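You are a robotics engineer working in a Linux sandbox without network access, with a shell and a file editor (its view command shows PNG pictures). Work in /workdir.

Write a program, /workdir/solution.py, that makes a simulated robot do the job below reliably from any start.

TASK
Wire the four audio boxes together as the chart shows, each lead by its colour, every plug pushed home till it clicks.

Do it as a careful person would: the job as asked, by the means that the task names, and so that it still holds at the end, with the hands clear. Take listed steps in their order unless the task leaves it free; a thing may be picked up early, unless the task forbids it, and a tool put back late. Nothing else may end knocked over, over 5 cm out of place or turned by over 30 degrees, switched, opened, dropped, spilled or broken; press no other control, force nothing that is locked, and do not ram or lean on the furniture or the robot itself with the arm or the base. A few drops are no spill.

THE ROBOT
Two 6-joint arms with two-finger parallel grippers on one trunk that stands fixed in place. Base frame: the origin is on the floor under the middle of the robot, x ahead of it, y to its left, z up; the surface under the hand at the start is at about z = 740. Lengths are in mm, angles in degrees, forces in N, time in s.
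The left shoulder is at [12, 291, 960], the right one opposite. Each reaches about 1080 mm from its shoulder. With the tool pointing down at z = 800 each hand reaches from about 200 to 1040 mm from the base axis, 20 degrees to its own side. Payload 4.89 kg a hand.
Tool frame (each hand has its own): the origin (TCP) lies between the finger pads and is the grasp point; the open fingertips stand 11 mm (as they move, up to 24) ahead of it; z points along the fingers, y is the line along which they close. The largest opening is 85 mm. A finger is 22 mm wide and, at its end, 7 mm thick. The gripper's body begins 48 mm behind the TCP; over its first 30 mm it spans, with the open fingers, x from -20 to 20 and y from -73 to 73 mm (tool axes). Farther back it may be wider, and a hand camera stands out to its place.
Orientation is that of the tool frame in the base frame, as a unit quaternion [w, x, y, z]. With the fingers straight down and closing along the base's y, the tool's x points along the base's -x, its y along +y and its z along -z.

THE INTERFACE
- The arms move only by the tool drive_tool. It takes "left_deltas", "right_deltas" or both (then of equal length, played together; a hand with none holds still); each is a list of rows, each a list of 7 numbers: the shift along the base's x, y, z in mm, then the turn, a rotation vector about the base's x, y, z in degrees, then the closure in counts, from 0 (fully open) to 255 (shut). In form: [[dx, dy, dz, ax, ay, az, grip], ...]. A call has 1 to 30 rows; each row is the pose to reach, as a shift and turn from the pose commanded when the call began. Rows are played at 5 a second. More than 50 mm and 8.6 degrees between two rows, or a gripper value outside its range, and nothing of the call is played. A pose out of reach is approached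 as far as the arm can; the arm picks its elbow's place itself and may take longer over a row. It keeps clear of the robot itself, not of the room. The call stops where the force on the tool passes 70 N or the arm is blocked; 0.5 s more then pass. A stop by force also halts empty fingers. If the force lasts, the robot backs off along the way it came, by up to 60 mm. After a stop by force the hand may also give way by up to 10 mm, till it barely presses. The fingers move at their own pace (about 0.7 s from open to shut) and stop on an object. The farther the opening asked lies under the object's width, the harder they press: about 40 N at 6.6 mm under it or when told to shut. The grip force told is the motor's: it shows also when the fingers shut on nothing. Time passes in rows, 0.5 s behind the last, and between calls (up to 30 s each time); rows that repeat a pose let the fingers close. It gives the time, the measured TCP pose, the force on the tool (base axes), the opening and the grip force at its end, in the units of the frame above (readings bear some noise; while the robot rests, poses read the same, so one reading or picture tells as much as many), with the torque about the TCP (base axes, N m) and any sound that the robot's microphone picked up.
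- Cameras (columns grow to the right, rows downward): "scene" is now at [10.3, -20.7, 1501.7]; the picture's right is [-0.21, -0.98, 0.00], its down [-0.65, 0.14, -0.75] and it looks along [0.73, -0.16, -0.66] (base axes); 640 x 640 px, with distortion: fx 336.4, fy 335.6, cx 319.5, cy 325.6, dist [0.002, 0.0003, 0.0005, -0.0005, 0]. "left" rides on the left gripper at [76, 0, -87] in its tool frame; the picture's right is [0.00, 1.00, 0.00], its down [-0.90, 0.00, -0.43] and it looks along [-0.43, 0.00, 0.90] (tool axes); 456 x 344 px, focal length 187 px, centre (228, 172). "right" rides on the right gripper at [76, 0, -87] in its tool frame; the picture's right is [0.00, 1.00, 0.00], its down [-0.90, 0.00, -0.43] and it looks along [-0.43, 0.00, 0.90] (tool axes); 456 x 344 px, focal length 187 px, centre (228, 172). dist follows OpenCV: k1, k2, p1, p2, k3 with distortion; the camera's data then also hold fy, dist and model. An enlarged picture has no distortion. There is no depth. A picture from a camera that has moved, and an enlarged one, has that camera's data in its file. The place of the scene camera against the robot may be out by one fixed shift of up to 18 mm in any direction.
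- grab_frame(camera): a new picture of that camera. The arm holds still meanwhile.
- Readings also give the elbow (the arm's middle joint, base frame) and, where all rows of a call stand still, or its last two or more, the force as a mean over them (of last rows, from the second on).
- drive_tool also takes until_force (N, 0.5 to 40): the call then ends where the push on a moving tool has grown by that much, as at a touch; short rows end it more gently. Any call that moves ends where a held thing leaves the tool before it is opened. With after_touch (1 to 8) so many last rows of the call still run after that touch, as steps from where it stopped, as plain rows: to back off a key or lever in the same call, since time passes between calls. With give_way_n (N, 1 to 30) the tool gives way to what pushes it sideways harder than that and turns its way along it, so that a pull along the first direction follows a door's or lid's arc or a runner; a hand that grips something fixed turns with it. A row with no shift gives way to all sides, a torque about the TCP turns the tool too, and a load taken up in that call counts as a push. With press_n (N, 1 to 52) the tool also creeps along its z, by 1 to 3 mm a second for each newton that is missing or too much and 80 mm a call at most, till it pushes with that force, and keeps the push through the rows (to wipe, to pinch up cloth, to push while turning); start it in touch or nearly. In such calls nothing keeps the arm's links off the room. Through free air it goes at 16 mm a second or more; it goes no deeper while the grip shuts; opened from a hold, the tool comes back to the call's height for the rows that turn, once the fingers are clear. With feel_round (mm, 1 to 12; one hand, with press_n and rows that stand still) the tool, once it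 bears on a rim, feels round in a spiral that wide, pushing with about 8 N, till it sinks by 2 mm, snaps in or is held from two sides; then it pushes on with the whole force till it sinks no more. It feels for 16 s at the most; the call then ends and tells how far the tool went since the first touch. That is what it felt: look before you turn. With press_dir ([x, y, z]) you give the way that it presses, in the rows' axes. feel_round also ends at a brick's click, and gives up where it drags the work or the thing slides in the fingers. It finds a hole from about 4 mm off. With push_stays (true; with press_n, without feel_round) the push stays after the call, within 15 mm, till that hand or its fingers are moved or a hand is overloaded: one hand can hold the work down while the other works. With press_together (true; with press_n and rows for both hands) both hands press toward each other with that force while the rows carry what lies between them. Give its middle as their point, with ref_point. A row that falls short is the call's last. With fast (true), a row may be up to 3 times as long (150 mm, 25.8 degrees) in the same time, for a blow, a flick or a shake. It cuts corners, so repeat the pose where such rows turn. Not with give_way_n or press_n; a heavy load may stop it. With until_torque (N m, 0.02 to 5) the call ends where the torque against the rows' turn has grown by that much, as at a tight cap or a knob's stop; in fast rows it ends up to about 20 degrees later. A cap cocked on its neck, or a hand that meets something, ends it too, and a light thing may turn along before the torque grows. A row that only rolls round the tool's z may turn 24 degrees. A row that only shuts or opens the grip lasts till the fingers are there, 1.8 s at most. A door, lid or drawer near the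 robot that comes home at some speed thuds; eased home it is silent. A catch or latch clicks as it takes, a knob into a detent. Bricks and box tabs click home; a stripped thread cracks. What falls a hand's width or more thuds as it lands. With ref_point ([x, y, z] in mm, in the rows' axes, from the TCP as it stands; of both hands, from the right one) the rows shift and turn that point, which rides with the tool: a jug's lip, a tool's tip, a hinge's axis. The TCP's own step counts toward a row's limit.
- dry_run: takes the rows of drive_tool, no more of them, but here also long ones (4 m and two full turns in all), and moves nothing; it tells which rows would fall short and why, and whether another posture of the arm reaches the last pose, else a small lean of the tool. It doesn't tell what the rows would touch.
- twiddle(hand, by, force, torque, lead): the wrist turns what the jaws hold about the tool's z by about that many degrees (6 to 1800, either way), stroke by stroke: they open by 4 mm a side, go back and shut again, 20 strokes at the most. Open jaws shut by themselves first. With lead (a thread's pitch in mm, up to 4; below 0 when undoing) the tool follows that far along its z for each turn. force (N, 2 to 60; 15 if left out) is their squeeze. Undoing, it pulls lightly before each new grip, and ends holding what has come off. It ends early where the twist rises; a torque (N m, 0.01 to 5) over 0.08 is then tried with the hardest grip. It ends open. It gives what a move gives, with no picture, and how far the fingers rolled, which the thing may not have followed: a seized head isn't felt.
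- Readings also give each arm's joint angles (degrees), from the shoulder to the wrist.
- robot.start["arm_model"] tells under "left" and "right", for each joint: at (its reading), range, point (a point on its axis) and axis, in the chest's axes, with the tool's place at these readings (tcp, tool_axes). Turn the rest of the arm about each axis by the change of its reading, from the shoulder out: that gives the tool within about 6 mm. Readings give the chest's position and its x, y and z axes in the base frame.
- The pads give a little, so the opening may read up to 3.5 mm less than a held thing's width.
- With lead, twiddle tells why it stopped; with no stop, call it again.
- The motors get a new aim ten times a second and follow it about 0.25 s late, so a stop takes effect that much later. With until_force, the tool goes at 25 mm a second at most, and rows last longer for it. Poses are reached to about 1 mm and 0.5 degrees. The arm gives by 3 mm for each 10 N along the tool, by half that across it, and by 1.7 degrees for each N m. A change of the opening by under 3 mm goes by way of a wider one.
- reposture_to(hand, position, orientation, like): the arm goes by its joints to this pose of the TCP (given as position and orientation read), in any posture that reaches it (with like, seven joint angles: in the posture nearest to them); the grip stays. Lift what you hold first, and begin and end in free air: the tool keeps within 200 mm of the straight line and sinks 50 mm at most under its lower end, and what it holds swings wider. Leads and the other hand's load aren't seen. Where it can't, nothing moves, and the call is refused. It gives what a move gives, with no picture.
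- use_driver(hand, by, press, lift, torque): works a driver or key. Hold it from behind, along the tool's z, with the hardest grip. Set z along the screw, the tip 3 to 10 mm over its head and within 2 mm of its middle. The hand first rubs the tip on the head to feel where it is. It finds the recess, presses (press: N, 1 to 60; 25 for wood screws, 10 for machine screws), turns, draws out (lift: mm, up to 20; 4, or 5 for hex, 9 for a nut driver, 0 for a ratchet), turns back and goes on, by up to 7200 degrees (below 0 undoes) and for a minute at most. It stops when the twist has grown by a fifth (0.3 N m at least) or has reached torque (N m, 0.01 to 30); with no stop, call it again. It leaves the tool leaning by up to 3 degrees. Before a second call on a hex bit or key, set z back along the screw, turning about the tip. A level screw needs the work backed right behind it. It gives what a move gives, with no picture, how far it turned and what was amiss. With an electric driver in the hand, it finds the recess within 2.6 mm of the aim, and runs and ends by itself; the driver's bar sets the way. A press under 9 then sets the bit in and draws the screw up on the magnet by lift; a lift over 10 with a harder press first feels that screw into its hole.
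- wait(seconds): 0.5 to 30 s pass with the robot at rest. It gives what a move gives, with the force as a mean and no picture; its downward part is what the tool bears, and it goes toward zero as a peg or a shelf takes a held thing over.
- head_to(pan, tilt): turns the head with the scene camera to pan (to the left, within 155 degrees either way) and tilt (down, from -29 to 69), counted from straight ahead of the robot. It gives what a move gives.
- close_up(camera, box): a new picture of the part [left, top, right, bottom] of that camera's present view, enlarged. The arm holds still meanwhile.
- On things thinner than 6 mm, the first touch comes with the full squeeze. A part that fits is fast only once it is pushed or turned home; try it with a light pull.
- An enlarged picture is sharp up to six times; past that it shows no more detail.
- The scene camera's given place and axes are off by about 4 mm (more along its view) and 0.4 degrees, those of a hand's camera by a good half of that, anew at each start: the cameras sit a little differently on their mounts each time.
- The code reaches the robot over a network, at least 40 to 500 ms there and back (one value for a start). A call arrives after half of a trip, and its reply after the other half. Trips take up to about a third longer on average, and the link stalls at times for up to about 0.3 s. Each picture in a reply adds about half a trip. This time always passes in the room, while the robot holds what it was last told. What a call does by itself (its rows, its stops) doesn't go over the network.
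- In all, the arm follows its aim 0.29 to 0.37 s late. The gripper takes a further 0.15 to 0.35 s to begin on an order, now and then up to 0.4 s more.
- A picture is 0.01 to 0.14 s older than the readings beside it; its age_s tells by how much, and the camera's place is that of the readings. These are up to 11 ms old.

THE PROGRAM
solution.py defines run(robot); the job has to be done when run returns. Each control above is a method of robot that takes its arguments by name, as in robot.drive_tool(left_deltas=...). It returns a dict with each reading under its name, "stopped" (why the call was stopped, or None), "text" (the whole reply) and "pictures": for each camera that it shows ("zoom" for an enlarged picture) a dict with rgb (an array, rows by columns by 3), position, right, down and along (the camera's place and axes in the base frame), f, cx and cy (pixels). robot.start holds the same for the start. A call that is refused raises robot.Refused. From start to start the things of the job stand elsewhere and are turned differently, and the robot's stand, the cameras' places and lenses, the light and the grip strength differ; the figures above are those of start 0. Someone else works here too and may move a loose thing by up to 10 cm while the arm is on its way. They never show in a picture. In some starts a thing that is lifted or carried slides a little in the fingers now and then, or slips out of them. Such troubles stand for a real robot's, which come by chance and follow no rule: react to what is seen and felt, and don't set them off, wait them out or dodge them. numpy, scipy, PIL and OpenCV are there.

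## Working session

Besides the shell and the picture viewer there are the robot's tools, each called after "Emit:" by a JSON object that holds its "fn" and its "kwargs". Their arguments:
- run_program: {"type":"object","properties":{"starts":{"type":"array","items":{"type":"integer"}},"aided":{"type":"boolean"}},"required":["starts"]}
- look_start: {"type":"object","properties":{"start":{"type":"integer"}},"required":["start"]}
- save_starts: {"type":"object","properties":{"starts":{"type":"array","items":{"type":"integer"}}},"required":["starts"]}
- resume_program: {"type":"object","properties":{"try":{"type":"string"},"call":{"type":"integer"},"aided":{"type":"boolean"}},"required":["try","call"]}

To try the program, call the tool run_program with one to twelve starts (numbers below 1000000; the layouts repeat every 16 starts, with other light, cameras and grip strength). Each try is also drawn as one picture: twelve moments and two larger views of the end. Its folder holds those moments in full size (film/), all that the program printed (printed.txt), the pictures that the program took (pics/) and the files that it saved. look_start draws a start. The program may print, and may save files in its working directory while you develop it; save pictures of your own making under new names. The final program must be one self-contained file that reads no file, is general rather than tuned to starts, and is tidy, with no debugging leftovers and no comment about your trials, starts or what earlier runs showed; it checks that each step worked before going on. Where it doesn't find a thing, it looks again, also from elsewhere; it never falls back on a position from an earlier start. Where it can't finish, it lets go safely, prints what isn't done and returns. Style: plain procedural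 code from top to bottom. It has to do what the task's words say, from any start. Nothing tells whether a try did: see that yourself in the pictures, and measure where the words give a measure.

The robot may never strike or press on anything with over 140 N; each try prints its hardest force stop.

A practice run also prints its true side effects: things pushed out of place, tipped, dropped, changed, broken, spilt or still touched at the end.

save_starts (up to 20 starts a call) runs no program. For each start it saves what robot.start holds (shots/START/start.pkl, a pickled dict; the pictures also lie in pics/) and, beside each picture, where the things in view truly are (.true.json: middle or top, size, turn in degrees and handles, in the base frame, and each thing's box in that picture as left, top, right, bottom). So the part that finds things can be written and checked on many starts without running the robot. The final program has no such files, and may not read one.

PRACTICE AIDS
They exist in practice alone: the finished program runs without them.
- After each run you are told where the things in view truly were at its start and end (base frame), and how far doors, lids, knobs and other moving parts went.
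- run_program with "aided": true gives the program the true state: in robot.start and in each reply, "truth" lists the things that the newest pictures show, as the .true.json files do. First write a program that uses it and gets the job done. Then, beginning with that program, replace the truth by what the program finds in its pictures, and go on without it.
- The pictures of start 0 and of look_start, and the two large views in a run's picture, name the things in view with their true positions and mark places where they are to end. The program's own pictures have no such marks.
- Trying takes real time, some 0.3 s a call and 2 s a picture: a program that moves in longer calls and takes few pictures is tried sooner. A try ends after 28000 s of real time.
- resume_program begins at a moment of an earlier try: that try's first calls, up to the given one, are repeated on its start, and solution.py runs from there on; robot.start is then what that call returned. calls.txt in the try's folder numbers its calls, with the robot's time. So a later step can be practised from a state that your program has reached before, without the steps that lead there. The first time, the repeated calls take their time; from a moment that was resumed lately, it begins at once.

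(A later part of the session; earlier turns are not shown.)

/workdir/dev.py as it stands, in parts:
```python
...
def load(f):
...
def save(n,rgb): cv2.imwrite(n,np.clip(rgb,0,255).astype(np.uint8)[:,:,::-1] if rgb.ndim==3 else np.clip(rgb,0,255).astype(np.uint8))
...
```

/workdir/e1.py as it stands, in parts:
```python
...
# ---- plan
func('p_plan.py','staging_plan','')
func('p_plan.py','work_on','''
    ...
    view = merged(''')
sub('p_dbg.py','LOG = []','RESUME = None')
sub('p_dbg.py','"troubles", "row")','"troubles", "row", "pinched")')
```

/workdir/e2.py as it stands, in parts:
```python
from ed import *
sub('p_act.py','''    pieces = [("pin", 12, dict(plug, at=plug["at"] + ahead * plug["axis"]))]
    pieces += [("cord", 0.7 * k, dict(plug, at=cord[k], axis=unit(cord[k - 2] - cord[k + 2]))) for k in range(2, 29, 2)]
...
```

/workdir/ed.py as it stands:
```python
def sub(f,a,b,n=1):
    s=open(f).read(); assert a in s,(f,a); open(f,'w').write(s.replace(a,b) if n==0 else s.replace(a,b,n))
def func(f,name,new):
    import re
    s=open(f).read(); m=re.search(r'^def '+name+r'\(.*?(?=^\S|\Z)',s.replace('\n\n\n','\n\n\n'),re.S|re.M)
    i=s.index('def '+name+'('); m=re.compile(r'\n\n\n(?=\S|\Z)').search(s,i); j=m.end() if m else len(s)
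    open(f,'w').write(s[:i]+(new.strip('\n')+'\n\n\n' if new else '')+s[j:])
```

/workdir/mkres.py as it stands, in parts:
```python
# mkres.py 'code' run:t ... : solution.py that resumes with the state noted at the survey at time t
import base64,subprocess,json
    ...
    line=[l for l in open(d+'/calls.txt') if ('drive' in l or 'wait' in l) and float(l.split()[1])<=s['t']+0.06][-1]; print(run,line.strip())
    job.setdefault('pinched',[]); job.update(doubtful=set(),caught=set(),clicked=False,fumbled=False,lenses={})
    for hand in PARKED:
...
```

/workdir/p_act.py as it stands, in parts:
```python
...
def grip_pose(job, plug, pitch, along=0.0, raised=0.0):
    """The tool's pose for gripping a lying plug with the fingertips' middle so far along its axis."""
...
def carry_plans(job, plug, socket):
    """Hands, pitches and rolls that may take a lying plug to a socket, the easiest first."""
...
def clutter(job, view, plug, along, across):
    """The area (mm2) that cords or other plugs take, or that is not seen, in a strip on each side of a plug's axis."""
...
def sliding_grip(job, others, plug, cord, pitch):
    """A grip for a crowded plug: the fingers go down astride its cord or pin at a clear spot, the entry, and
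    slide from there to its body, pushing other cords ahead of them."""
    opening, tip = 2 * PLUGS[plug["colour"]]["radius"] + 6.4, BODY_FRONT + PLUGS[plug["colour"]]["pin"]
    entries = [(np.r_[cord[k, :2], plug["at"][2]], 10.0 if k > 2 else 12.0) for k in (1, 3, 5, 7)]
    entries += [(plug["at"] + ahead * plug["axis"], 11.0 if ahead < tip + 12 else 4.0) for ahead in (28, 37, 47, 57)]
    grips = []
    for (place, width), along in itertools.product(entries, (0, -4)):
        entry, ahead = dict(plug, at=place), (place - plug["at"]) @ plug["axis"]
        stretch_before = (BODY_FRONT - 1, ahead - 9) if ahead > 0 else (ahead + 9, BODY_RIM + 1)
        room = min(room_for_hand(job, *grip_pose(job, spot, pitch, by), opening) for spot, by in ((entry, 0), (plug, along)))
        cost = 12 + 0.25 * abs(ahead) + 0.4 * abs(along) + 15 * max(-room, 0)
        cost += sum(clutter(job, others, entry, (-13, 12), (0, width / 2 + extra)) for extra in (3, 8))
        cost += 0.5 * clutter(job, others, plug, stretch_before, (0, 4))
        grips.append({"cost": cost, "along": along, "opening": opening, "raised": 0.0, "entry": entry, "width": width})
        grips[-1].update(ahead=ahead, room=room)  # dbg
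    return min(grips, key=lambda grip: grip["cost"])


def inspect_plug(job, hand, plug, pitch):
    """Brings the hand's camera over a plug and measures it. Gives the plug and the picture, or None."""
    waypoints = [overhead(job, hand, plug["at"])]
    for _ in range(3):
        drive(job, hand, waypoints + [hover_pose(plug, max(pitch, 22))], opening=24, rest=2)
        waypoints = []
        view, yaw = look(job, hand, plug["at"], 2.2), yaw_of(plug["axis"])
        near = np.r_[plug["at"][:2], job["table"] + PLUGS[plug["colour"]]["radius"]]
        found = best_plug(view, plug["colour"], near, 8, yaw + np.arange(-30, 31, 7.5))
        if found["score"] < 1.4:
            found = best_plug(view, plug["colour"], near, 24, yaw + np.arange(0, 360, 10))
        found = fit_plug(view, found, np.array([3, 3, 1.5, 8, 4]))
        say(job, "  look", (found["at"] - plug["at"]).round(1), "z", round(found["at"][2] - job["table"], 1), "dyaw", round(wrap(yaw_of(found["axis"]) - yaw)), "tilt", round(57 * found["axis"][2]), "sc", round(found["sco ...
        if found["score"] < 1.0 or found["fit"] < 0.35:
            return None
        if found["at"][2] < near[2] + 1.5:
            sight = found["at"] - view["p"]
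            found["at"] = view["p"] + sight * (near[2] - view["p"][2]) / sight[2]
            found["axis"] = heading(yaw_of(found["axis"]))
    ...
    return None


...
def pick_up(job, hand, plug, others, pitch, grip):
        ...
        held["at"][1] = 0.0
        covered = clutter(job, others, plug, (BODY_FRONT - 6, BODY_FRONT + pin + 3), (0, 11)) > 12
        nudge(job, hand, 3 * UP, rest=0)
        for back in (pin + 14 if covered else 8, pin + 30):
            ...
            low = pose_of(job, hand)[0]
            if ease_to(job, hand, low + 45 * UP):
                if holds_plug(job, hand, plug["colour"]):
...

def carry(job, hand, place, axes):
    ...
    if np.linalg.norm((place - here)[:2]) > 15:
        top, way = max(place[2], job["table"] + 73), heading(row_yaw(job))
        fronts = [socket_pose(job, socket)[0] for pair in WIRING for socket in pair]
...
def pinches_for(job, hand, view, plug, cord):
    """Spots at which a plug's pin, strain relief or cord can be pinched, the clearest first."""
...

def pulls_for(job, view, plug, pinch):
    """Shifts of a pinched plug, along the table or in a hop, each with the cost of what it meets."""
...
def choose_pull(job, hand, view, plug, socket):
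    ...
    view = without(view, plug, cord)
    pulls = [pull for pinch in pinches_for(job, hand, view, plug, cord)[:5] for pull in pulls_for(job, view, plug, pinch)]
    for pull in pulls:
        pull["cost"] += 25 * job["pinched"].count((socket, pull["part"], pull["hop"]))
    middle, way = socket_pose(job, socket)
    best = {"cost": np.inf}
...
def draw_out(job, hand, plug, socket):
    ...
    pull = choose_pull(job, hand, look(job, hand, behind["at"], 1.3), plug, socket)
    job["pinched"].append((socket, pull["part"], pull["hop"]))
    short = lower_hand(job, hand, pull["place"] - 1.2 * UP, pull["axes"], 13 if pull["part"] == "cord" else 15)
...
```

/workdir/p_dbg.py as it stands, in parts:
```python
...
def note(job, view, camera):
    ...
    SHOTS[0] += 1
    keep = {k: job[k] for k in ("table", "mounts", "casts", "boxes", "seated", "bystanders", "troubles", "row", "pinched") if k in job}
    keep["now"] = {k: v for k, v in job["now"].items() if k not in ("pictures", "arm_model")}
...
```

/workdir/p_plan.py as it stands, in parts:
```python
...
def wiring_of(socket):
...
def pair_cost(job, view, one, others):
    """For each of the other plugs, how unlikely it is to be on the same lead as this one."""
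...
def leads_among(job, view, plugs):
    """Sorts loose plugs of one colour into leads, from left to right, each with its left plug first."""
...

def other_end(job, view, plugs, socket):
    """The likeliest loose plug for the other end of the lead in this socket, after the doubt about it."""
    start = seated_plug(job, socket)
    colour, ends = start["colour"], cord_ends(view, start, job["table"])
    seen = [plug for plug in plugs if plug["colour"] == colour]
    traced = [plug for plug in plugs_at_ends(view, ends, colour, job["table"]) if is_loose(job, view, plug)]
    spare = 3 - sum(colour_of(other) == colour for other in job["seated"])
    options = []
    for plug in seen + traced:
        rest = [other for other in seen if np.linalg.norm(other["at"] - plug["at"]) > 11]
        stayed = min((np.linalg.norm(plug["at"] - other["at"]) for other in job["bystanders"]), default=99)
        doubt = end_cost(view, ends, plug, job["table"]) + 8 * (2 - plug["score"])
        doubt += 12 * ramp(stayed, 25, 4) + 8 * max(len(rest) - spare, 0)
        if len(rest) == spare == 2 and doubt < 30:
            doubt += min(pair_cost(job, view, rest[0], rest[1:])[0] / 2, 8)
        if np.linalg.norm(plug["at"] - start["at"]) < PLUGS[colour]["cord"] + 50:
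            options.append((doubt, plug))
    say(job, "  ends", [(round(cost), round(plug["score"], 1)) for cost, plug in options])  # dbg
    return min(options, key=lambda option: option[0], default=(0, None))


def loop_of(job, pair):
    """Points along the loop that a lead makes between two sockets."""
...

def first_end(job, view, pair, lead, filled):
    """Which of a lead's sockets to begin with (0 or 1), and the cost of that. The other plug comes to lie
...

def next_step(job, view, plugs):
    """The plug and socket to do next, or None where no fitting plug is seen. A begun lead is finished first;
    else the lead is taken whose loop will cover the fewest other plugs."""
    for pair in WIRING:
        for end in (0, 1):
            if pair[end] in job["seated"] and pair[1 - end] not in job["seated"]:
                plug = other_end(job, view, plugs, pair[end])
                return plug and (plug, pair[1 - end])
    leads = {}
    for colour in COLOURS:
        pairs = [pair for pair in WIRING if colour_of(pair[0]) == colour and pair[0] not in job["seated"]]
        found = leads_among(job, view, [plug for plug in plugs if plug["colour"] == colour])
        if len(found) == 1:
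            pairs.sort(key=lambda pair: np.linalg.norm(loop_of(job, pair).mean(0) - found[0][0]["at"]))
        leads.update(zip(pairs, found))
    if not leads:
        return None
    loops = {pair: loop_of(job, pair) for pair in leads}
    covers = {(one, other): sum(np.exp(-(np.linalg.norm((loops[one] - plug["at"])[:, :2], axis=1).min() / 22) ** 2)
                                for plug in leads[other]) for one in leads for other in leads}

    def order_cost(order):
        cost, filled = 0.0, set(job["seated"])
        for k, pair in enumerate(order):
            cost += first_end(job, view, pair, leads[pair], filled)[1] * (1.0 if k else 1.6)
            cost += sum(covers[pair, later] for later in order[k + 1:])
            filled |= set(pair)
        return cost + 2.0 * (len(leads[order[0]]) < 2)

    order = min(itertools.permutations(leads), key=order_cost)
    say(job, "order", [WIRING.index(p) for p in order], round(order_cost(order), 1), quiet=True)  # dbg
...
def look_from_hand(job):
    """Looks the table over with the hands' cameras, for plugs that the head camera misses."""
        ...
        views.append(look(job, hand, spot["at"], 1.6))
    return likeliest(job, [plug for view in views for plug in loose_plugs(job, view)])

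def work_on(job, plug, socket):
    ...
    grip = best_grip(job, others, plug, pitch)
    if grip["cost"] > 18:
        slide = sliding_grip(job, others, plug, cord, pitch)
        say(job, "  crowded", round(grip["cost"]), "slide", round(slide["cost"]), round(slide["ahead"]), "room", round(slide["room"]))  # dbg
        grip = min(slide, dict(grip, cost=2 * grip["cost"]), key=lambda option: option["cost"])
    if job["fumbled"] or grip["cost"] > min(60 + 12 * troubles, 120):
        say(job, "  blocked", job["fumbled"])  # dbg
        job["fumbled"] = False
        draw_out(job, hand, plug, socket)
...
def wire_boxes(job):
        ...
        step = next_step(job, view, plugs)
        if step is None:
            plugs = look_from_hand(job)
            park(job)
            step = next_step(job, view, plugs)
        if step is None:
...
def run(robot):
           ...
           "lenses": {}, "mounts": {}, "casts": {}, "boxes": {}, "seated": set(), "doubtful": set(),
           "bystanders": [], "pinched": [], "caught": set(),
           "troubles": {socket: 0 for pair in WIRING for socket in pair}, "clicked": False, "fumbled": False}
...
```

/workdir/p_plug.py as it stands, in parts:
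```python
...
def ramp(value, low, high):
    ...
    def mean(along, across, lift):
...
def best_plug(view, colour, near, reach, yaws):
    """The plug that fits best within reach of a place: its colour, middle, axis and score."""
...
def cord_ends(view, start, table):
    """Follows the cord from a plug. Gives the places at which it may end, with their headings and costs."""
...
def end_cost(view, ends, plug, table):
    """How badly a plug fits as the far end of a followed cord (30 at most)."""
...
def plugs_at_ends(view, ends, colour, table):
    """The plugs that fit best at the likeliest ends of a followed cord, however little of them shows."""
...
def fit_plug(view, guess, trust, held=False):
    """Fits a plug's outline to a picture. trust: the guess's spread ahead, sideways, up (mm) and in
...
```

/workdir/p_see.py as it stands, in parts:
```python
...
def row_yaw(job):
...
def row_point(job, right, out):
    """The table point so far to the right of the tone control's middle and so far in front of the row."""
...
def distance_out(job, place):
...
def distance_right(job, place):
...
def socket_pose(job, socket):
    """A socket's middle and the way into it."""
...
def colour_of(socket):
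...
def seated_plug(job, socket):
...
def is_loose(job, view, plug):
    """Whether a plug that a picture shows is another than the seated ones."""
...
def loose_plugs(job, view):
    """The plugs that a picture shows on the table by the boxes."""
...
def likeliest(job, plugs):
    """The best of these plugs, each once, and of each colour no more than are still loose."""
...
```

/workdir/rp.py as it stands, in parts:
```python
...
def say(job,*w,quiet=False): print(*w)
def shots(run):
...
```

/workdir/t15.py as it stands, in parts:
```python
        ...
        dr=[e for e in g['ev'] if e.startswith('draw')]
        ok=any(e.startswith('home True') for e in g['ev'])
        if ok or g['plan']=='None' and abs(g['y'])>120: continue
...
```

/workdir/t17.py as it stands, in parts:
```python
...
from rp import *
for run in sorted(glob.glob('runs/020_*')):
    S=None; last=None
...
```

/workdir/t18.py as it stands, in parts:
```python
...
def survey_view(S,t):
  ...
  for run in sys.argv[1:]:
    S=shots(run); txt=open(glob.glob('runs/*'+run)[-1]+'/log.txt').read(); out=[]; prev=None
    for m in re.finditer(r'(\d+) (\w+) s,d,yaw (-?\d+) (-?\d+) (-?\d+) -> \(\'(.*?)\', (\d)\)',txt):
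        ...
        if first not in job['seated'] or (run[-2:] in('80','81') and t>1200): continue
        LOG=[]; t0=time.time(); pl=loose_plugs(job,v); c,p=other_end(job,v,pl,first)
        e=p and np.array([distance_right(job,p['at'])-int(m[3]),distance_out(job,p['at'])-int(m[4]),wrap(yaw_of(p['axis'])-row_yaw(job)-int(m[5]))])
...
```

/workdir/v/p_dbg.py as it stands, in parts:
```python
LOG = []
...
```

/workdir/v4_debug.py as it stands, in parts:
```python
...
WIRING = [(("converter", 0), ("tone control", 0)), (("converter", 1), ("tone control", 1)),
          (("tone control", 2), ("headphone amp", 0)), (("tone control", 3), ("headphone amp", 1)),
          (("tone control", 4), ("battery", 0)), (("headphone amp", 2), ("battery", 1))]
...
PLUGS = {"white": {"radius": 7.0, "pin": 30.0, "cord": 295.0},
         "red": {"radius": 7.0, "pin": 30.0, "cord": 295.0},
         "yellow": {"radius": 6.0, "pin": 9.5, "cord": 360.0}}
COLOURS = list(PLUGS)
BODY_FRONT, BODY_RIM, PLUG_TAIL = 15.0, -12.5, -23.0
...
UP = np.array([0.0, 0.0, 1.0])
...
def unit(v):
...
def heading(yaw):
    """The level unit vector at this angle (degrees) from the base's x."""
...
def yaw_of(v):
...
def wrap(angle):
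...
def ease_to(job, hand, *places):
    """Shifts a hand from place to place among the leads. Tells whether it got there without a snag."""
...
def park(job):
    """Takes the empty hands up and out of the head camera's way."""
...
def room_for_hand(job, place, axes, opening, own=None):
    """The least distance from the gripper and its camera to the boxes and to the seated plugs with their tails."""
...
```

View /workdir/v/a.png

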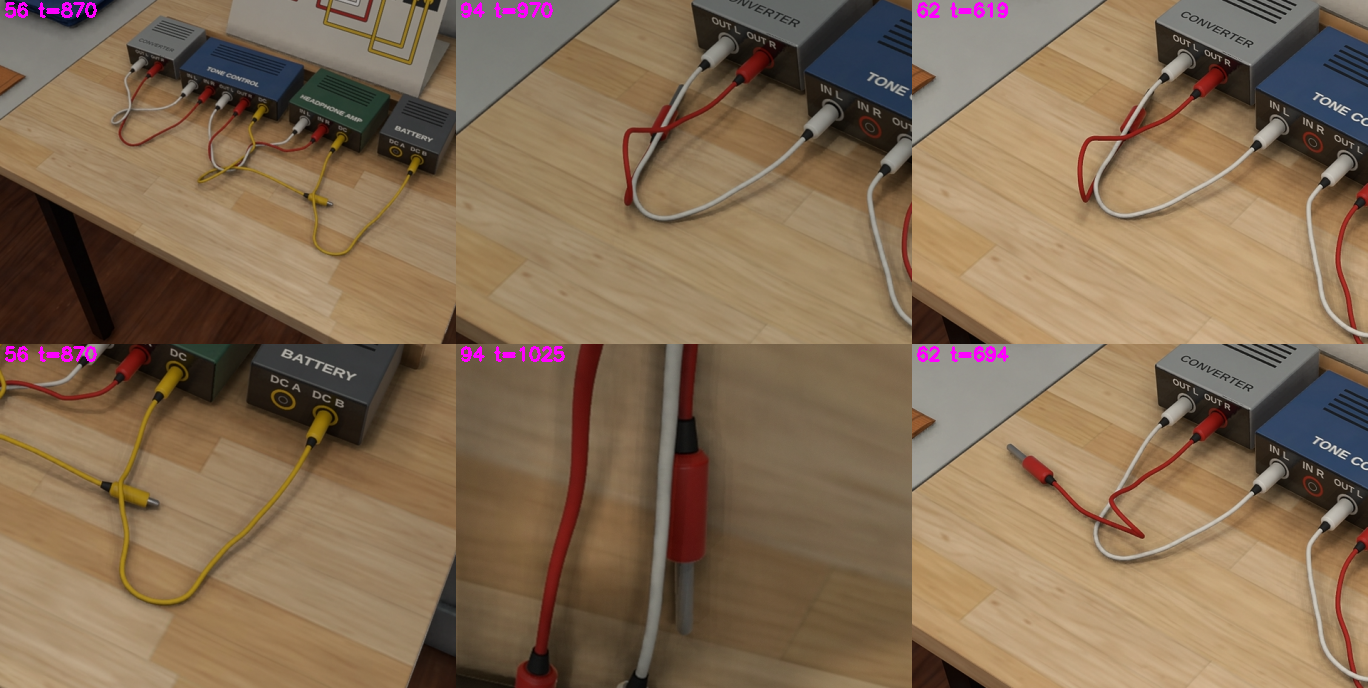

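```bash
cd /workdir && python - <<'E'
import ed
ed.func('p_plan.py','other_end','''def other_end(job, view, plugs, socket):
    """The likeliest loose plug for the other end of the lead in this socket, or None."""
    start = seated_plug(job, socket)
    colour, ends = start["colour"], cord_ends(view, start, job["table"])
    seen = [plug for plug in plugs if plug["colour"] == colour]
    traced = [plug for plug in plugs_at_ends(view, ends, colour, job["table"])
              if is_loose(job, view, plug) and distance_out(job, plug["at"]) > 10]
    spare = 3 - sum(colour_of(other) == colour for other in job["seated"])
    options = [(50, None)]
    for plug in seen + traced:
        rest = [other for other in seen if np.linalg.norm(other["at"] - plug["at"]) > 11]
        stayed = min((np.linalg.norm(plug["at"] - other["at"]) for other in job["bystanders"]), default=99)
        doubt = end_cost(view, ends, plug, job["table"]) + 12 * (2 - plug["score"]) + 12 * ramp(stayed, 25, 4)
        doubt += 15 * (len(rest) < spare) + sum(25 * ramp(other["score"], 1.1, 1.9) for other in rest[spare:])
        if len(rest) == spare == 2:
            doubt += min(pair_cost(job, view, rest[0], rest[1:])[0] / 2, 8)
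        if np.linalg.norm(plug["at"] - start["at"]) < PLUGS[colour]["cord"] + 50:
            options.append((doubt, plug))
    say(job, "  ends", [(round(cost), round(plug["score"], 1)) for cost, plug in options[1:]])  # dbg
    return min(options, key=lambda option: option[0])[1]
''')
ed.sub('p_plan.py','''        if step is None:
            plugs = look_from_hand(job)
            park(job)
''','''        if step is None or step[0]["score"] < 1.0:
            plugs = likeliest(job, plugs + look_from_hand(job))
            park(job)
''')
ed.sub('p_plan.py','''    return likeliest(job, [plug for view in views for plug in loose_plugs(job, view)])''','''    return [plug for view in views for plug in loose_plugs(job, view)]''')
ed.sub('p_act.py','''        found = fit_plug(view, found, np.array([3, 3, 1.5, 8, 4]))
''','''        fitted = fit_plug(view, found, np.array([3, 3, 1.5, 8, 4]))
        found = fitted if fitted["fit"] > 0.45 else dict(found, fit=0.0)
''')
ed.sub('p_act.py','''        if found["score"] < 1.0 or found["fit"] < 0.35:''','''        if found["score"] < (0.9 if found["fit"] else 1.15):''')
ed.sub('p_act.py','''for ahead in (28, 37, 47, 57)]''','''for ahead in (35, 42, 50, 57)]''')
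ed.sub('p_act.py','''    for (place, width), along in itertools.product(entries, (0, -4)):
        entry, ahead = dict(plug, at=place), (place - plug["at"]) @ plug["axis"]
''','''    for place, width in entries:
        entry, ahead = dict(plug, at=place), (place - plug["at"]) @ plug["axis"]
        along = -6 if ahead > 0 else -1
''')
ed.sub('p_act.py','''0.25 * abs(ahead) + 0.4 * abs(along) + 15''','''0.25 * abs(ahead) + 15''')
ed.sub('p_act.py','''            if ease_to(job, hand, low + 45 * UP):''','''            if ease_to(job, hand, low + (75 if covered else 45) * UP):''')
ed.sub('p_act.py','''        covered = clutter(job, others, plug, (BODY_FRONT - 6, BODY_FRONT + pin + 3), (0, 11)) > 12
''','''        covered = "entry" in grip or clutter(job, others, plug, (BODY_FRONT - 6, BODY_FRONT + pin + 3), (0, 11)) > 12
''')
ed.sub('p_act.py','''max(place[2], job["table"] + 73)''','''max(here[2], place[2], job["table"] + 73)''')
ed.sub('p_plan.py','''    if grip["cost"] > 18:
        slide = sliding_grip(job, others, plug, cord, pitch)
        say(job, "  crowded", round(grip["cost"]), "slide", round(slide["cost"]), round(slide["ahead"]), "room", round(slide["room"]))  # dbg
        grip = min(slide, dict(grip, cost=2 * grip["cost"]), key=lambda option: option["cost"])
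    if job["fumbled"] or grip["cost"] > min(60 + 12 * troubles, 120):
        say(job, "  blocked", job["fumbled"])  # dbg
''','''    if grip["cost"] > 25 and troubles:
        slide = sliding_grip(job, others, plug, cord, pitch)
        say(job, "  crowded", round(grip["cost"]), "slide", round(slide["cost"]), round(slide["ahead"]), "room", round(slide["room"]))  # dbg
        grip = min(grip, slide, key=lambda option: option["cost"])
    if job["fumbled"] or grip["cost"] > min(18 + 9 * troubles, 60):
        say(job, "  blocked", job["fumbled"], round(grip["cost"]), round(room_for_hand(job, *grip_pose(job, plug, pitch, grip["along"]), grip["opening"])))  # dbg
''')
ed.sub('p_act.py','''        cost = 12 + 0.25 * abs(ahead) + 15 * max(-room, 0)
        cost += sum(clutter(job, others, entry, (-13, 12), (0, width / 2 + extra)) for extra in (3, 8))
        cost += 0.5 * clutter(job, others, plug, stretch_before, (0, 4))
''','''        cost = 12 + 0.2 * abs(ahead) + 15 * max(-room, 0) + 0.25 * clutter(job, others, plug, stretch_before, (0, 4))
        cost += sum(clutter(job, others, entry, (-13, 12), (0, width / 2 + extra)) for extra in (3, 8)) / 2
''')
ed.sub('t18.py','c,p=other_end(job,v,pl,first)','p=other_end(job,v,pl,first); c=min(LOG[0][1],default=[99])[0]')
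ed.sub('t18.py','or c>14','or c>20')
E
sed -n '/^def inspect_plug/,/^def lower_hand/p' p_act.py | grep -v dbg
(python t18.py 020_start{80,94} 011_start56 > x.txt 2>&1 &  python t18.py 020_start{81,95} 011_start62 > y.txt 2>&1; wait); cat x.txt y.txt | cut -c1-150
```

```text
def inspect_plug(job, hand, plug, pitch):
    """Brings the hand's camera over a plug and measures it. Gives the plug and the picture, or None."""
    waypoints = [overhead(job, hand, plug["at"])]
    for _ in range(3):
        drive(job, hand, waypoints + [hover_pose(plug, max(pitch, 22))], opening=24, rest=2)
        waypoints = []
        view, yaw = look(job, hand, plug["at"], 2.2), yaw_of(plug["axis"])
        near = np.r_[plug["at"][:2], job["table"] + PLUGS[plug["colour"]]["radius"]]
        found = best_plug(view, plug["colour"], near, 8, yaw + np.arange(-30, 31, 7.5))
        if found["score"] < 1.4:
            found = best_plug(view, plug["colour"], near, 24, yaw + np.arange(0, 360, 10))
        fitted = fit_plug(view, found, np.array([3, 3, 1.5, 8, 4]))
        found = fitted if fitted["fit"] > 0.45 else dict(found, fit=0.0)
        if found["score"] < (0.9 if found["fit"] else 1.15):
            return None
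        if found["at"][2] < near[2] + 1.5:
            sight = found["at"] - view["p"]
            found["at"] = view["p"] + sight * (near[2] - view["p"][2]) / sight[2]
            found["axis"] = heading(yaw_of(found["axis"]))
        if np.linalg.norm(found["at"] - plug["at"]) < 12 and abs(wrap(yaw_of(found["axis"]) - yaw)) < 18:
            return found, view
        plug = found
    return None


def lower_hand(job, hand, place, axes, opening):
80 859 w ('78', '88', '31') cost 5 diff [ 2.  3. -2.] [(5, 1.8), (5, 1.8), (37, 0.9), (41, 0.6)] 12
80 942 w ('-341', '34', '-165') cost 17 diff [ 444.   66. -154.] [(17, 1.3), (23, 0.7), (28, 0.0)] 11
80 1025 w ('-342', '29', '-165') cost 17 diff [ 445.   71. -153.] [(17, 1.2), (22, 0.7), (28, 0.0)] 11
80 1110 w ('-341', '37', '-165') cost 17 diff [ 444.   62. -154.] [(17, 1.3), (24, 0.7), (29, 0.0)] 11
80 1196 w ('-341', '26', '-163') cost 17 diff [ 445.   76. -154.] [(17, 1.2), (24, 0.6), (28, 0.0)] 11
80 [5, 2, 4, 11, 10, 9, 13, 5, 11, 17, 17, 17, 17] 13.2
94 970 r ('-193', '65', '18') cost 38 diff [ 2.  3. -2.] [(38, 1.3), (43, 0.0), (43, 0.0), (43, 0.0)] 12
94 [4, 2, 2, 2, 2, 3, 2, 4, 1, 38, 4] 1.8
56 870 y ('236', '117', '-86') cost 27 diff [-0.  0.  0.] [(27, 2.0), (50, 0.5)] 12
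56 896 y ('236', '118', '-86') cost 28 diff [ 0. -0.  0.] [(28, 1.9), (50, 0.5)] 12
56 931 y ('215', '126', '-86') cost 30 diff [ 0. -0.  0.] [(30, 1.8), (46, 0.5)] 12
56 [4, 3, 8, 4, 3, 7, 6, 27, 28, 30] 1.5
81 1041 r ('-177', '30', '-151') cost 10 diff [   3.    6. -179.] [(28, 1.5), (10, 1.4), (33, 0.4), (33, 0.4)] 12
81 1090 r ('-182', '31', '-145') cost 17 diff [  -0.    3. -173.] [(32, 1.3), (17, 1.1), (26, 0.6), (25, 0.7)] 12
81 1137 r ('-190', '33', '-139') cost 15 diff [  -0.   -1. -176.] [(15, 1.1), (17, 0.8), (18, 0.7)] 11
81 [3, 4, 9, 3, 4, 11, 8, 2, 8, 10, 17, 15] 16.0
95 909 r ('68', '72', '11') cost 16 diff [24. 46. 27.] [(16, 0.8), (17, 0.8), (16, 0.8)] 11
95 [4, 3, 2, 4, 9, 9, 8, 6, 14, 16, 9, 3, 3, 3, 2, 3] 1.6
62 619 r ('-192', '57', '18') cost 36 diff [ 92.  27. -20.] [(37, 0.0), (37, 0.0), (36, 0.0)] 11
62 [3, 2, 5, 3, 6, 3, 3, 1, 36, 17] 1.2
```

```bash
cd /workdir && cat > t19.py <<'E'
# data: where the partner plug lands
import re,sys
from t18 import *
D=[]
for run in sorted(glob.glob('runs/011_*')+glob.glob('runs/018_*')+glob.glob('runs/020_*'))[int(sys.argv[1])::2]:
    S=shots(run[5:]); txt=open(run+'/log.txt').read()
    G=list(re.finditer(r'(\d+) (\w+) s,d,yaw (-?\d+) (-?\d+) (-?\d+) -> \(\'(.*?)\', (\d)\)',txt))
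    for m,n in zip(G,G[1:]):
        sock=(m[6],int(m[7])); pair=wiring_of(sock)
        if (n[6],int(n[7]))!=pair[1-pair.index(sock)] or 'home True' not in txt[m.end():n.start()]: continue
        t=[x['t'] for x in S if x['cam']=='scene' and x['t']<int(m[1])+0.6][-1]; job,v=survey_view(S,t)
        if (n[6],int(n[7])) in job['seated']: continue
        pl=[p for p in loose_plugs(job,v) if p['colour']==m[2]]; f=lambda p:[distance_right(job,p['at']),distance_out(job,p['at']),wrap(yaw_of(p['axis'])-row_yaw(job))]
        A=[int(x) for x in m.group(3,4,5)]
        for lead in leads_among(job,v,pl):
            for k in (0,1):
                if len(lead)==2 and np.hypot(*(np.array(f(lead[k]))-A)[:2])<5:
                    D.append([int(run[-2:]),WIRING.index(pair),pair.index(sock)]+A+f(lead[1-k])+f(seated_plug(job,sock))+[int(x) for x in n.group(3,4,5)])
np.save(f'v/land{sys.argv[1]}.npy',np.array(D))
E
(python t19.py 0 & python t19.py 1; wait); python - <<'E'
import numpy as np
D=np.vstack([np.load(f'/workdir/v/land{k}.npy') for k in (0,1)]); np.save('/workdir/v/land.npy',D); print(D.shape)
import matplotlib; matplotlib.use('agg'); import matplotlib.pyplot as P
sg=np.where(D[:,2]==0,1,-1)
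f,a=P.subplots(1,3,figsize=(15,4.6)); col=np.where(D[:,1]>3,'y','r')
x=sg*(D[:,6]-D[:,9]); y=sg*(D[:,12]-D[:,9])
a[0].scatter(x,y,c=col,s=14); a[0].plot([-150,300],[-150,300]); a[0].set_title('inner offset of partner from socket: before / after'); a[0].grid()
a[1].scatter(x,D[:,13],c=col,s=14); a[1].set_title('d after'); a[1].grid()
a[2].scatter(D[:,7],D[:,13],c=np.abs(x),s=14); a[2].set_title('d before/after'); a[2].grid()
P.tight_layout(); P.savefig('/workdir/v/a.png',dpi=80)
E
```

```text
(169, 15)Traceback (most recent call last):
  File "<stdin>", line 3, in <module>
ModuleNotFoundError: No module named 'matplotlib'
```

View /workdir/v/a.png

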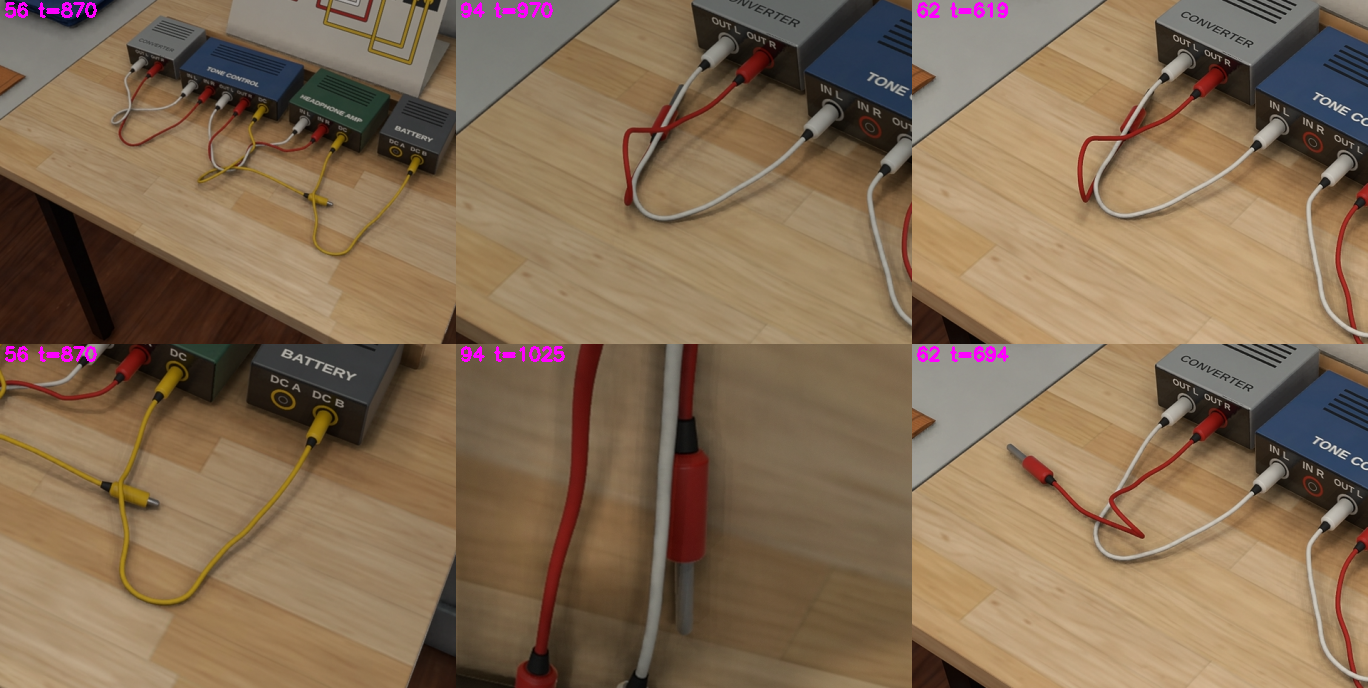

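```bash
cd /workdir && python - <<'E'
import numpy as np
np.set_printoptions(suppress=True,precision=2,linewidth=170)
D=np.load('v/land.npy'); sg=np.where(D[:,2]==0,1,-1)
x=sg*(D[:,6]-D[:,9]); y=sg*(D[:,12]-D[:,9]); yaw=sg*D[:,8]; d0=D[:,7]; d1=D[:,13]; yel=D[:,1]>3
for name,m in (('wr',~yel),('y',yel)):
    for lo,hi in ((-200,-20),(-20,20),(20,50),(50,80),(80,110),(110,140),(140,300)):
        k=m&(x>=lo)&(x<hi)
        if k.sum(): print(name,lo,hi,k.sum(),'x',x[k].mean().round(),'after',y[k].mean().round(),'+-',(y-x)[k].std().round(),'d',d0[k].mean().round(),'->',d1[k].mean().round(),'+-',d1[k].std().round())
X=np.column_stack([np.ones(len(x)),x,np.clip(d0,0,200)*np.sin(np.radians(yaw)),np.sin(np.radians(yaw))])
for cols in ([0,1],[0,1,2],[0,1,3]):
    c=np.linalg.lstsq(X[:,cols],y,rcond=None)[0]; r=y-X[:,cols]@c; print(cols,c,r.std(),np.median(abs(r)))
X=np.column_stack([np.ones(len(x)),d0,np.maximum(x-40,0),np.sin(np.radians(yaw)),yel])
for cols in ([0,1],[0,1,2],[0,1,2,3],[0,1,2,3,4]):
    c=np.linalg.lstsq(X[:,cols],d1,rcond=None)[0]; r=d1-X[:,cols]@c; print(cols,c,r.std(),np.median(abs(r)))
E
```

```text
wr -200 -20 13 x -34.0 after -28.0 +- 19.0 d 104.0 -> 43.0 +- 8.0
wr -20 20 26 x 2.0 after 22.0 +- 25.0 d 99.0 -> 61.0 +- 29.0
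wr 20 50 25 x 33.0 after 53.0 +- 10.0 d 91.0 -> 49.0 +- 17.0
wr 50 80 8 x 63.0 after 74.0 +- 12.0 d 92.0 -> 68.0 +- 21.0
wr 110 140 13 x 130.0 after 129.0 +- 4.0 d 132.0 -> 119.0 +- 20.0
wr 140 300 32 x 171.0 after 142.0 +- 57.0 d 94.0 -> 96.0 +- 27.0
y 50 80 1 x 60.0 after 70.0 +- 0.0 d 131.0 -> 131.0 +- 0.0
y 80 110 11 x 105.0 after 114.0 +- 11.0 d 96.0 -> 87.0 +- 47.0
y 110 140 17 x 125.0 after 127.0 +- 3.0 d 110.0 -> 101.0 +- 30.0
y 140 300 23 x 173.0 after 167.0 +- 18.0 d 84.0 -> 78.0 +- 32.0
[0, 1] [18.98  0.81] 30.230540795529578 8.147484270701796
[0, 1, 2] [18.98  0.81  0.05] 30.18908215812765 8.494384750227198
[0, 1, 3] [18.87  0.8   9.55] 30.081178077799763 8.39919978718655
[0, 1] [9.79 0.69] 27.299021268187154 18.19263837809885
[0, 1, 2] [-13.17   0.72   0.31] 20.425415754742684 9.337547652660625
[0, 1, 2, 3] [-13.86   0.73   0.32  -8.27] 20.2609704493153 9.130571575495438
[0, 1, 2, 3, 4] [-14.01   0.73   0.31  -8.15   1.19] 20.254929066533325 9.20395739994332
```

```bash
cd /workdir && python - <<'E'
import ed
ed.func('p_plan.py','first_end','''def trailing(job, plug, pair, end):
    """Where a plug will come to lie once the other plug of its lead is in the socket at this end of the pair.
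    It keeps its place along the row as far as the cord lets it, and is drawn toward the boxes if near."""
    first, inward = distance_right(job, socket_pose(job, pair[end])[0]), 1 - 2 * end
    apart, out = inward * (distance_right(job, plug["at"]) - first), distance_out(job, plug["at"])
    near = ramp(abs(apart), 130, 50)
    return row_point(job, first + inward * np.clip(apart + 15 * near, -150, 165), out + near * (30 - 0.8 * out))


def under_seated(job, socket, place):
    """How much a plug in this socket is in the way of gripping one that lies at a place (0 to 3)."""
    middle, way = socket_pose(job, socket)
    return 3 * np.exp(-((place - middle) @ np.cross(UP, way) / 28) ** 2) * ramp((middle - place) @ way, 95, 55)


def in_the_way(job, pair, places):
    """How much the finished lead of a pair of sockets is in the way of gripping plugs at these places."""
    loop = loop_of(job, pair)
    return sum(1.5 * np.exp(-(np.linalg.norm((loop - place)[:, :2], axis=1).min() / 20) ** 2)
               + sum(under_seated(job, socket, place) for socket in pair) for place in places)


def start_costs(job, view, pair, lead, plugs):
    """For beginning a lead at either end: the cost of that as things lie, and what each other lead adds once
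    it is finished."""
    costs, added = np.zeros(2), {other: np.zeros(2) for other in WIRING if other != pair}
    for end in (0, 1):
        plug, landing = lead[-end], trailing(job, lead[end - 1], pair, end)
        costs[end] = min(clutter(job, view, plug, (-14, 12), (9.5, 18)) / 40, 2.0) + job["troubles"][pair[end]]
        costs[end] += under_seated(job, pair[end], landing) / 2 + 2.0 * (len(lead) < 2)
        costs[end] += sum(ramp(np.linalg.norm(other["at"] - landing), 35, 15) for other in plugs
                          if all(other is not own for own in lead))
        for other in added:
            added[other][end] = in_the_way(job, other, (plug["at"], landing))
    return costs + sum(added[other] for other in added if other[0] in job["seated"]), added
''')
ed.func('p_plan.py','next_step','''def next_step(job, view, plugs):
    """The plug and socket to do next, or None where no fitting plug is seen. A begun lead is finished first;
    else the leads are taken in the order in which they get least in each other's way."""
    for pair in WIRING:
        for end in (0, 1):
            if pair[end] in job["seated"] and pair[1 - end] not in job["seated"]:
                plug = other_end(job, view, plugs, pair[end])
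                return plug and (plug, pair[1 - end])
    leads = {}
    for colour in COLOURS:
        pairs = [pair for pair in WIRING if colour_of(pair[0]) == colour and pair[0] not in job["seated"]]
        found = leads_among(job, view, [plug for plug in plugs if plug["colour"] == colour])
        if len(found) == 1:
            pairs.sort(key=lambda pair: np.linalg.norm(loop_of(job, pair).mean(0) - found[0][0]["at"]))
        leads.update(zip(pairs, found))
    if not leads:
        return None
    costs = {pair: start_costs(job, view, pair, lead, plugs) for pair, lead in leads.items()}

    def order_cost(order):
        return sum((costs[pair][0] + sum(costs[pair][1][earlier] for earlier in order[:k])).min() * (1.0 if k else 1.3)
                   for k, pair in enumerate(order))

    pair = min(itertools.permutations(leads), key=order_cost)[0]
    order = min(itertools.permutations(leads), key=order_cost); say(job, "order", [WIRING.index(p) for p in order], round(order_cost(order), 1), costs[pair][0].round(1), quiet=True); job["oc"] = (order_cost, order, costs)  # dbg
    end = int(costs[pair][0].argmin())
    job["bystanders"] = [plug for other in leads if other != pair for plug in leads[other]
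                         if plug["colour"] == colour_of(pair[0])]
    return leads[pair][-end], pair[end]
''')
E
cat > t20.py <<'E'
import re,sys
from t18 import *
for run in sorted(glob.glob('runs/020_*'))[int(sys.argv[1])::2]:
    S=shots(run[5:]); txt=open(run+'/log.txt').read()
    G=list(re.finditer(r'(\d+) (\w+) s,d,yaw (-?\d+) (-?\d+) (-?\d+) -> \(\'(.*?)\', (\d)\)',txt))
    done=[]
    for m,n in zip(G,G[1:]+[None]):
        if 'home True' in txt[m.end():n.start() if n else None]: done.append((m[6],int(m[7])))
    firsts=done[::2]
    t=[x['t'] for x in S if x['cam']=='scene' and x['t']<int(G[0][1])+0.6][-1]; job,v=survey_view(S,t); LOG=[]; rp.say=lambda job,*w,**k: LOG.append(w)
    t0=time.time(); next_step(job,v,loose_plugs(job,v)); oc,order,costs=job['oc']
    def show(order,ends=None):
        out=[]
        for k,p in enumerate(order):
            c=costs[p][0]+sum(costs[p][1][e] for e in order[:k]); e=ends[k] if ends else c.argmin()
            out.append((f"{WIRING.index(p)}{'LR'[e]}",c[e]))
        return out
    tr=eval(re.search(r'troubles (.*)',txt)[1])
    old=show([wiring_of(s) for s in firsts],[wiring_of(s).index(s) for s in firsts]); new=show(order)
    print(run[-2:],'old',' '.join(f"{a}:{c:.1f}({sum(tr[2*int(a[0]):2*int(a[0])+2])})" for a,c in old),f"={sum(c for a,c in old):.1f}",'| new',' '.join(f"{a}:{c:.1f}" for a,c in new),f"={sum(c for a,c in new):.1f}",round(time.time()-t0,1))
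E
(python t20.py 0 > x.txt 2>&1 & python t20.py 1 >y.txt 2>&1; wait); cat x.txt y.txt
```

```text
80 old 5L:0.0(0) 3R:0.0(0) 1R:0.1(0) 4R:0.3(2) 0R:4.3(2) 2R:3.5(14) =8.2 | new 5L:0.0 0L:0.6 3R:0.0 2L:0.5 1R:1.1 4R:0.3 =2.5 8.1
82 old 5L:0.0(0) 0R:1.3(0) 3R:0.5(0) 4L:4.1(2) 2R:2.3(0) 1L:6.8(2) =14.9 | new 5L:0.0 3R:0.5 1R:2.0 0L:1.7 2L:0.4 4R:2.6 =7.1 6.9
85 old 5L:0.0(0) 1L:1.1(0) 3R:0.6(0) 0R:1.2(1) 2R:0.6(0) 4R:8.7(2) =12.1 | new 1R:0.0 0L:1.0 2R:0.1 4L:0.3 5L:2.0 3R:2.8 =6.1 7.0
87 old 0L:0.0(0) 2L:0.0(0) 1L:4.1(1) 5L:0.0(0) 3L:2.6(1) 4L:8.7(3) =15.4 | new 2L:0.0 4L:0.0 3R:1.4 1R:1.2 5L:0.0 0R:1.6 =4.2 7.6
90 old 3L:0.9(1) 0R:0.2(0) 5L:0.0(0) 2R:0.6(1) 4L:4.9(3) 1L:1.2(2) =7.9 | new 2L:0.0 4L:0.6 5R:1.1 3R:2.2 0L:0.0 1R:1.0 =4.8 6.9
94 old 3L:0.6(3) 5L:0.0(0) 4L:1.9(1) 2R:2.9(0) 0R:0.6(0) 1L:4.6(1) =10.7 | new 5L:0.0 3R:0.0 1R:0.7 0L:1.4 2L:0.1 4R:1.7 =4.0 6.8
81 old 2L:0.0(1) 5L:0.0(0) 3L:2.1(1) 4L:7.8(1) 0L:0.0(1) 1L:5.2(14) =15.1 | new 5L:0.0 1R:0.8 0L:1.3 4R:0.1 3R:0.3 2L:4.4 =6.9 7.5
83 old 4L:0.0(0) 3R:1.5(0) 2R:2.0(0) 5L:2.1(1) 0L:0.3(0) 1L:4.3(0) =10.2 | new 5L:0.0 3R:0.4 1R:1.3 0L:0.8 2L:0.4 4L:2.0 =4.9 6.6
86 old 4L:0.0(0) 3R:0.2(0) 5L:0.0(0) 0L:0.0(0) 2R:2.0(0) 1L:2.3(0) =4.6 | new 3R:0.0 1R:0.6 0L:1.5 2L:0.5 4L:0.2 5L:0.0 =2.8 6.8
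88 old 2L:0.0(1) 0L:0.2(0) 5L:0.0(0) 3L:1.7(1) 4L:4.4(1) 1L:2.8(2) =9.0 | new 5L:0.0 1R:1.6 0L:0.8 2L:0.0 4R:2.8 3R:2.1 =7.3 7.0
91 old 2L:0.0(0) 0R:0.3(0) 5L:0.0(0) 3L:2.8(0) 4L:0.5(6) 1L:2.7(1) =6.2 | new 2L:0.0 1R:0.1 0L:1.6 4L:0.0 5L:0.1 3R:2.6 =4.4 7.5
95 old 0L:0.0(0) 2L:0.0(1) 5L:0.0(0) 1L:1.8(2) 4L:1.8(0) 3R:2.6(8) =6.3 | new 0L:0.0 2L:0.0 3L:1.3 1R:1.0 4L:0.0 5L:0.1 =2.5 7.5
```

```bash
cd /workdir && python - <<'E'
import ed
ed.sub('p_plan.py','''        for other in added:
            added[other][end]''','''        for lying, socket in ((plug, pair[end]), (dict(lead[end - 1], at=landing + 7 * UP), pair[1 - end])):
            costs[end] += min([plan["cost"] / 6 for plan in carry_plans(job, lying, socket)[:1]] + [2.0])
        for other in added:
            added[other][end]''')
ed.func('p_act.py','pulls_for','''def pulls_for(job, view, plug, pinch, springs_back):
    """Shifts of a pinched plug, along the table or in a hop, each with the cost of what it meets.
    springs_back is the share of a shift along the plug that its own cord undoes."""
    covered = clutter(job, view, plug, (PLUG_TAIL, BODY_FRONT + PLUGS[plug["colour"]]["pin"]), (0, 9))
    pulls = []
    for length, aside in itertools.product((38, 56, 78, 105), range(-150, 151, 30)):
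        way = heading(yaw_of(-plug["axis"]) + aside)
        kept = length * (way - springs_back * (way @ plug["axis"]) * plug["axis"])
        moved, sprung = (dict(plug, at=plug["at"] + share * kept) for share in (1.0, 0.7))
        out, right = distance_out(job, moved["at"]), distance_right(job, moved["at"])
        cost = pinch["cost"] + 0.2 * length + abs(aside) / 8
        cost += 2 * max(out - 200, 45 - out, -250 - right, right - 400, 0)
        cost += 30 * max(3 - min(room_for_hand(job, pinch["place"] + share * length * way, pinch["axes"], 15)
                                 for share in (0.5, 1.0)), 0)
        for lying, weight in ((moved, 1.0), (sprung, 0.4)):
            cost += weight * clutter(job, view, lying, (-18, 30), (0, 11))
            cost += weight * clutter(job, view, lying, (-18, 18), (0, 20)) / 2
        swept = 1.2 * clutter(job, view, dict(pinch["piece"], axis=way), (8, length + 12), (0, 11))
        swept += 0.6 * clutter(job, view, dict(plug, axis=way), (8, length), (0, 7 + 14 * abs(np.sin(np.radians(aside)))))
        pulls.append(dict(pinch, cost=cost + swept, shift=length * way, hop=0, lay=plug["at"], moved=moved))
        if pinch["part"] != "cord":
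            pulls.append(dict(pulls[-1], cost=cost + 30 + 1.5 * covered, hop=24))
    return pulls
''')
ed.sub('p_act.py','''    pulls = [pull for pinch in pinches_for(job, hand, view, plug, cord)[:5] for pull in pulls_for(job, view, plug, pinch)]
    for pull in pulls:
        pull["cost"] += 25 * job["pinched"].count((socket, pull["part"], pull["hop"]))
''','''    springs_back = sum(0.8 * ramp(np.linalg.norm(seated_plug(job, end)["at"] - plug["at"]), 160, 90)
                       for end in wiring_of(socket) if end in job["seated"])
    pulls = [pull for pinch in pinches_for(job, hand, view, plug, cord)[:5]
             for pull in pulls_for(job, view, plug, pinch, springs_back)]
    futile = [pull for pull in job["pulls"] if np.linalg.norm(pull["lay"] - plug["at"]) < 15]
    for pull, earlier in itertools.product(pulls, futile):
        pull["cost"] += 30 * (pull["part"] == earlier["part"]) + 50 * max(unit(pull["shift"]) @ unit(earlier["shift"]), 0)
''')
ed.sub('p_act.py','''    job["pinched"].append((socket, pull["part"], pull["hop"]))''','''    job["pulls"].append(pull)''')
ed.sub('p_plan.py','"pinched": []','"pulls": []')
ed.sub('p_dbg.py','"pinched")','"pulls")')
ed.sub('mkres.py',"setdefault('pinched'","setdefault('pulls'")
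ed.sub('p_act.py','''        if found["score"] < 1.4:
            found = best_plug(view, plug["colour"], near, 24, yaw + np.arange(0, 360, 10))
''','''        if found["score"] < 1.4:
            other = best_plug(view, plug["colour"], near, 24, yaw + np.arange(0, 360, 10))
            found = other if other["score"] > found["score"] + 0.25 and is_loose(job, view, other) else found
''')
ed.sub('p_plan.py','; job["oc"] = (order_cost, order, costs)','')
E
python mkres.py 'exec("for k in range(4):\n v,p=survey(job); st=next_step(job,v,p)\n if st is None: break\n work_on(job,*st); job[\"troubles\"][st[1]]+=1",globals(),{"job":job})' 020_start81:993 020_start80:942
```

```text
020_start81 428 993.2 s drive_tool
020_start80 478 941.5 s drive_tool
```

Emit:
{"fn": "resume_program", "kwargs": {"try": "020_start81", "call": 428}}

```text
start 81: the program ran to its end; ended at 1251 s after 107 calls; force stops 0; side effects: none; picture: runs/026_start81/film.png
truly, at the start (base frame, mm): white signal lead middle [690.0, -82.0, 744.0]; white jack plug middle [797.0, -72.0, 746.0], turned -95.0 degrees; white jack plug middle [792.0, -116.0, 746.0], turned -98.0 degrees; red signal lead middle [821.0, 75.0, 743.0]; red jack plug middle [911.0, 14.0, 746.0], turned -136.0 degrees; red jack plug middle [879.0, -16.0, 746.0], turned -136.0 degrees; white signal lead middle [569.0, -120.0, 744.0]; white jack plug middle [646.0, -191.0, 746.0], turned -144.0 degrees; white jack plug middle [618.0, -216.0, 746.0], turned -144.0 degrees; red signal lead middle [653.0, -58.0, 745.0]; red jack plug middle [729.0, -136.0, 747.0], turned -144.0 degrees; red jack plug middle [691.0, -157.0, 747.0], turned -149.0 degrees; yellow power lead middle [441.0, -316.0, 742.0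]; yellow power plug middle [546.0, -366.0, 746.0], turned -126.0 degrees; yellow power plug middle [520.0, -401.0, 746.0], turned -126.0 degrees; yellow power lead middle [583.0, -191.0, 742.0]
truly, at the end (base frame, mm): white signal lead middle [814.0, -108.0, 762.0]; white jack plug middle [847.0, -159.0, 766.0], turned -134.0 degrees; white jack plug middle [933.0, -73.0, 766.0], turned -134.0 degrees; red signal lead middle [802.0, -87.0, 754.0]; red jack plug middle [908.0, -98.0, 766.0], turned -135.0 degrees; red jack plug middle [821.0, -183.0, 766.0], turned -135.0 degrees; white signal lead middle [718.0, -192.0, 768.0]; white jack plug middle [796.0, -209.0, 766.0], turned -135.0 degrees; white jack plug middle [688.0, -318.0, 766.0], turned -135.0 degrees; red signal lead middle [704.0, -214.0, 766.0]; red jack plug middle [771.0, -235.0, 766.0], turned -135.0 degrees; red jack plug middle [659.0, -339.0, 766.0], turned -137.0 degrees; yellow power lead middle [508.0, -326.0, 752.0]; yellow power lead middle [593.0, -181.0, 743.0]; yellow power plug middle [678.0, -260.0, 746.0], turned -144.0 degrees; yellow power plug middle [633.0, -294.0, 746.0], turned -152.0 degrees
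 979   doubtful {('headphone amp', 1)}
 979 red s,d,yaw -196 39 49 -> ('tone control', 1) ['right', 29, 0, 748, -3]
 993   look [-2.  -0.7 -0.8] z 6.2 dyaw -1 tilt 2 sc 2.05 fit 0.98
 993   blocked False 39 -2
1014   draw cord 0 165 75 to -218 62 short 0.1 w 2.3
1031   doubtful {('headphone amp', 1)}
1031 red s,d,yaw -219 26 35 -> ('tone control', 1) ['right', 35, 0, 761, 6]
1043   look [-0.9 -0.1 -2.6] z 4.4 dyaw 0 tilt 3 sc 2.05 fit 0.88
1053   soft 13.5 12.5
1055   grip [0, 0, 24, 0] True w 13.5
1073   held [-0.4 -0.4  1. ] [-0.  1. -1.] 1.0 1
1087   home True [-0.6 -0.2 -0.2] 8
1103   doubtful {('headphone amp', 1)}
1103 white s,d,yaw -34 112 93 -> ('converter', 0) ['right', 22, 20, 725, 5]
1118   look [-1.4 -0.9 -0. ] z 7.0 dyaw -1 tilt 4 sc 2.05 fit 0.96
1126   soft 13.1 12.4
1128   grip [4, -3, 20, 0] True w 13.1
1149   held [ 0.3 -0.4  0.4] [-0.  0. -1.] 1.0 1
1166   home True [-0.2 -0.1  0.6] 13
1183   doubtful {('headphone amp', 1)}
1183 white s,d,yaw 26 177 175 -> ('tone control', 0) ['right', 22, 0, 681, 7]
1199   look [-0.4  0.1  0.5] z 7.5 dyaw -1 tilt -1 sc 2.05 fit 0.96
1208   soft 13.5 11.5
1210   grip [0, 0, 24, 0] True w 13.5
1224   held [ 0.6 -0.5 -0.5] [ 1. -0.  3.] 0.96 1
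1238   home True [-0.5  0.4  0.2] 9
```

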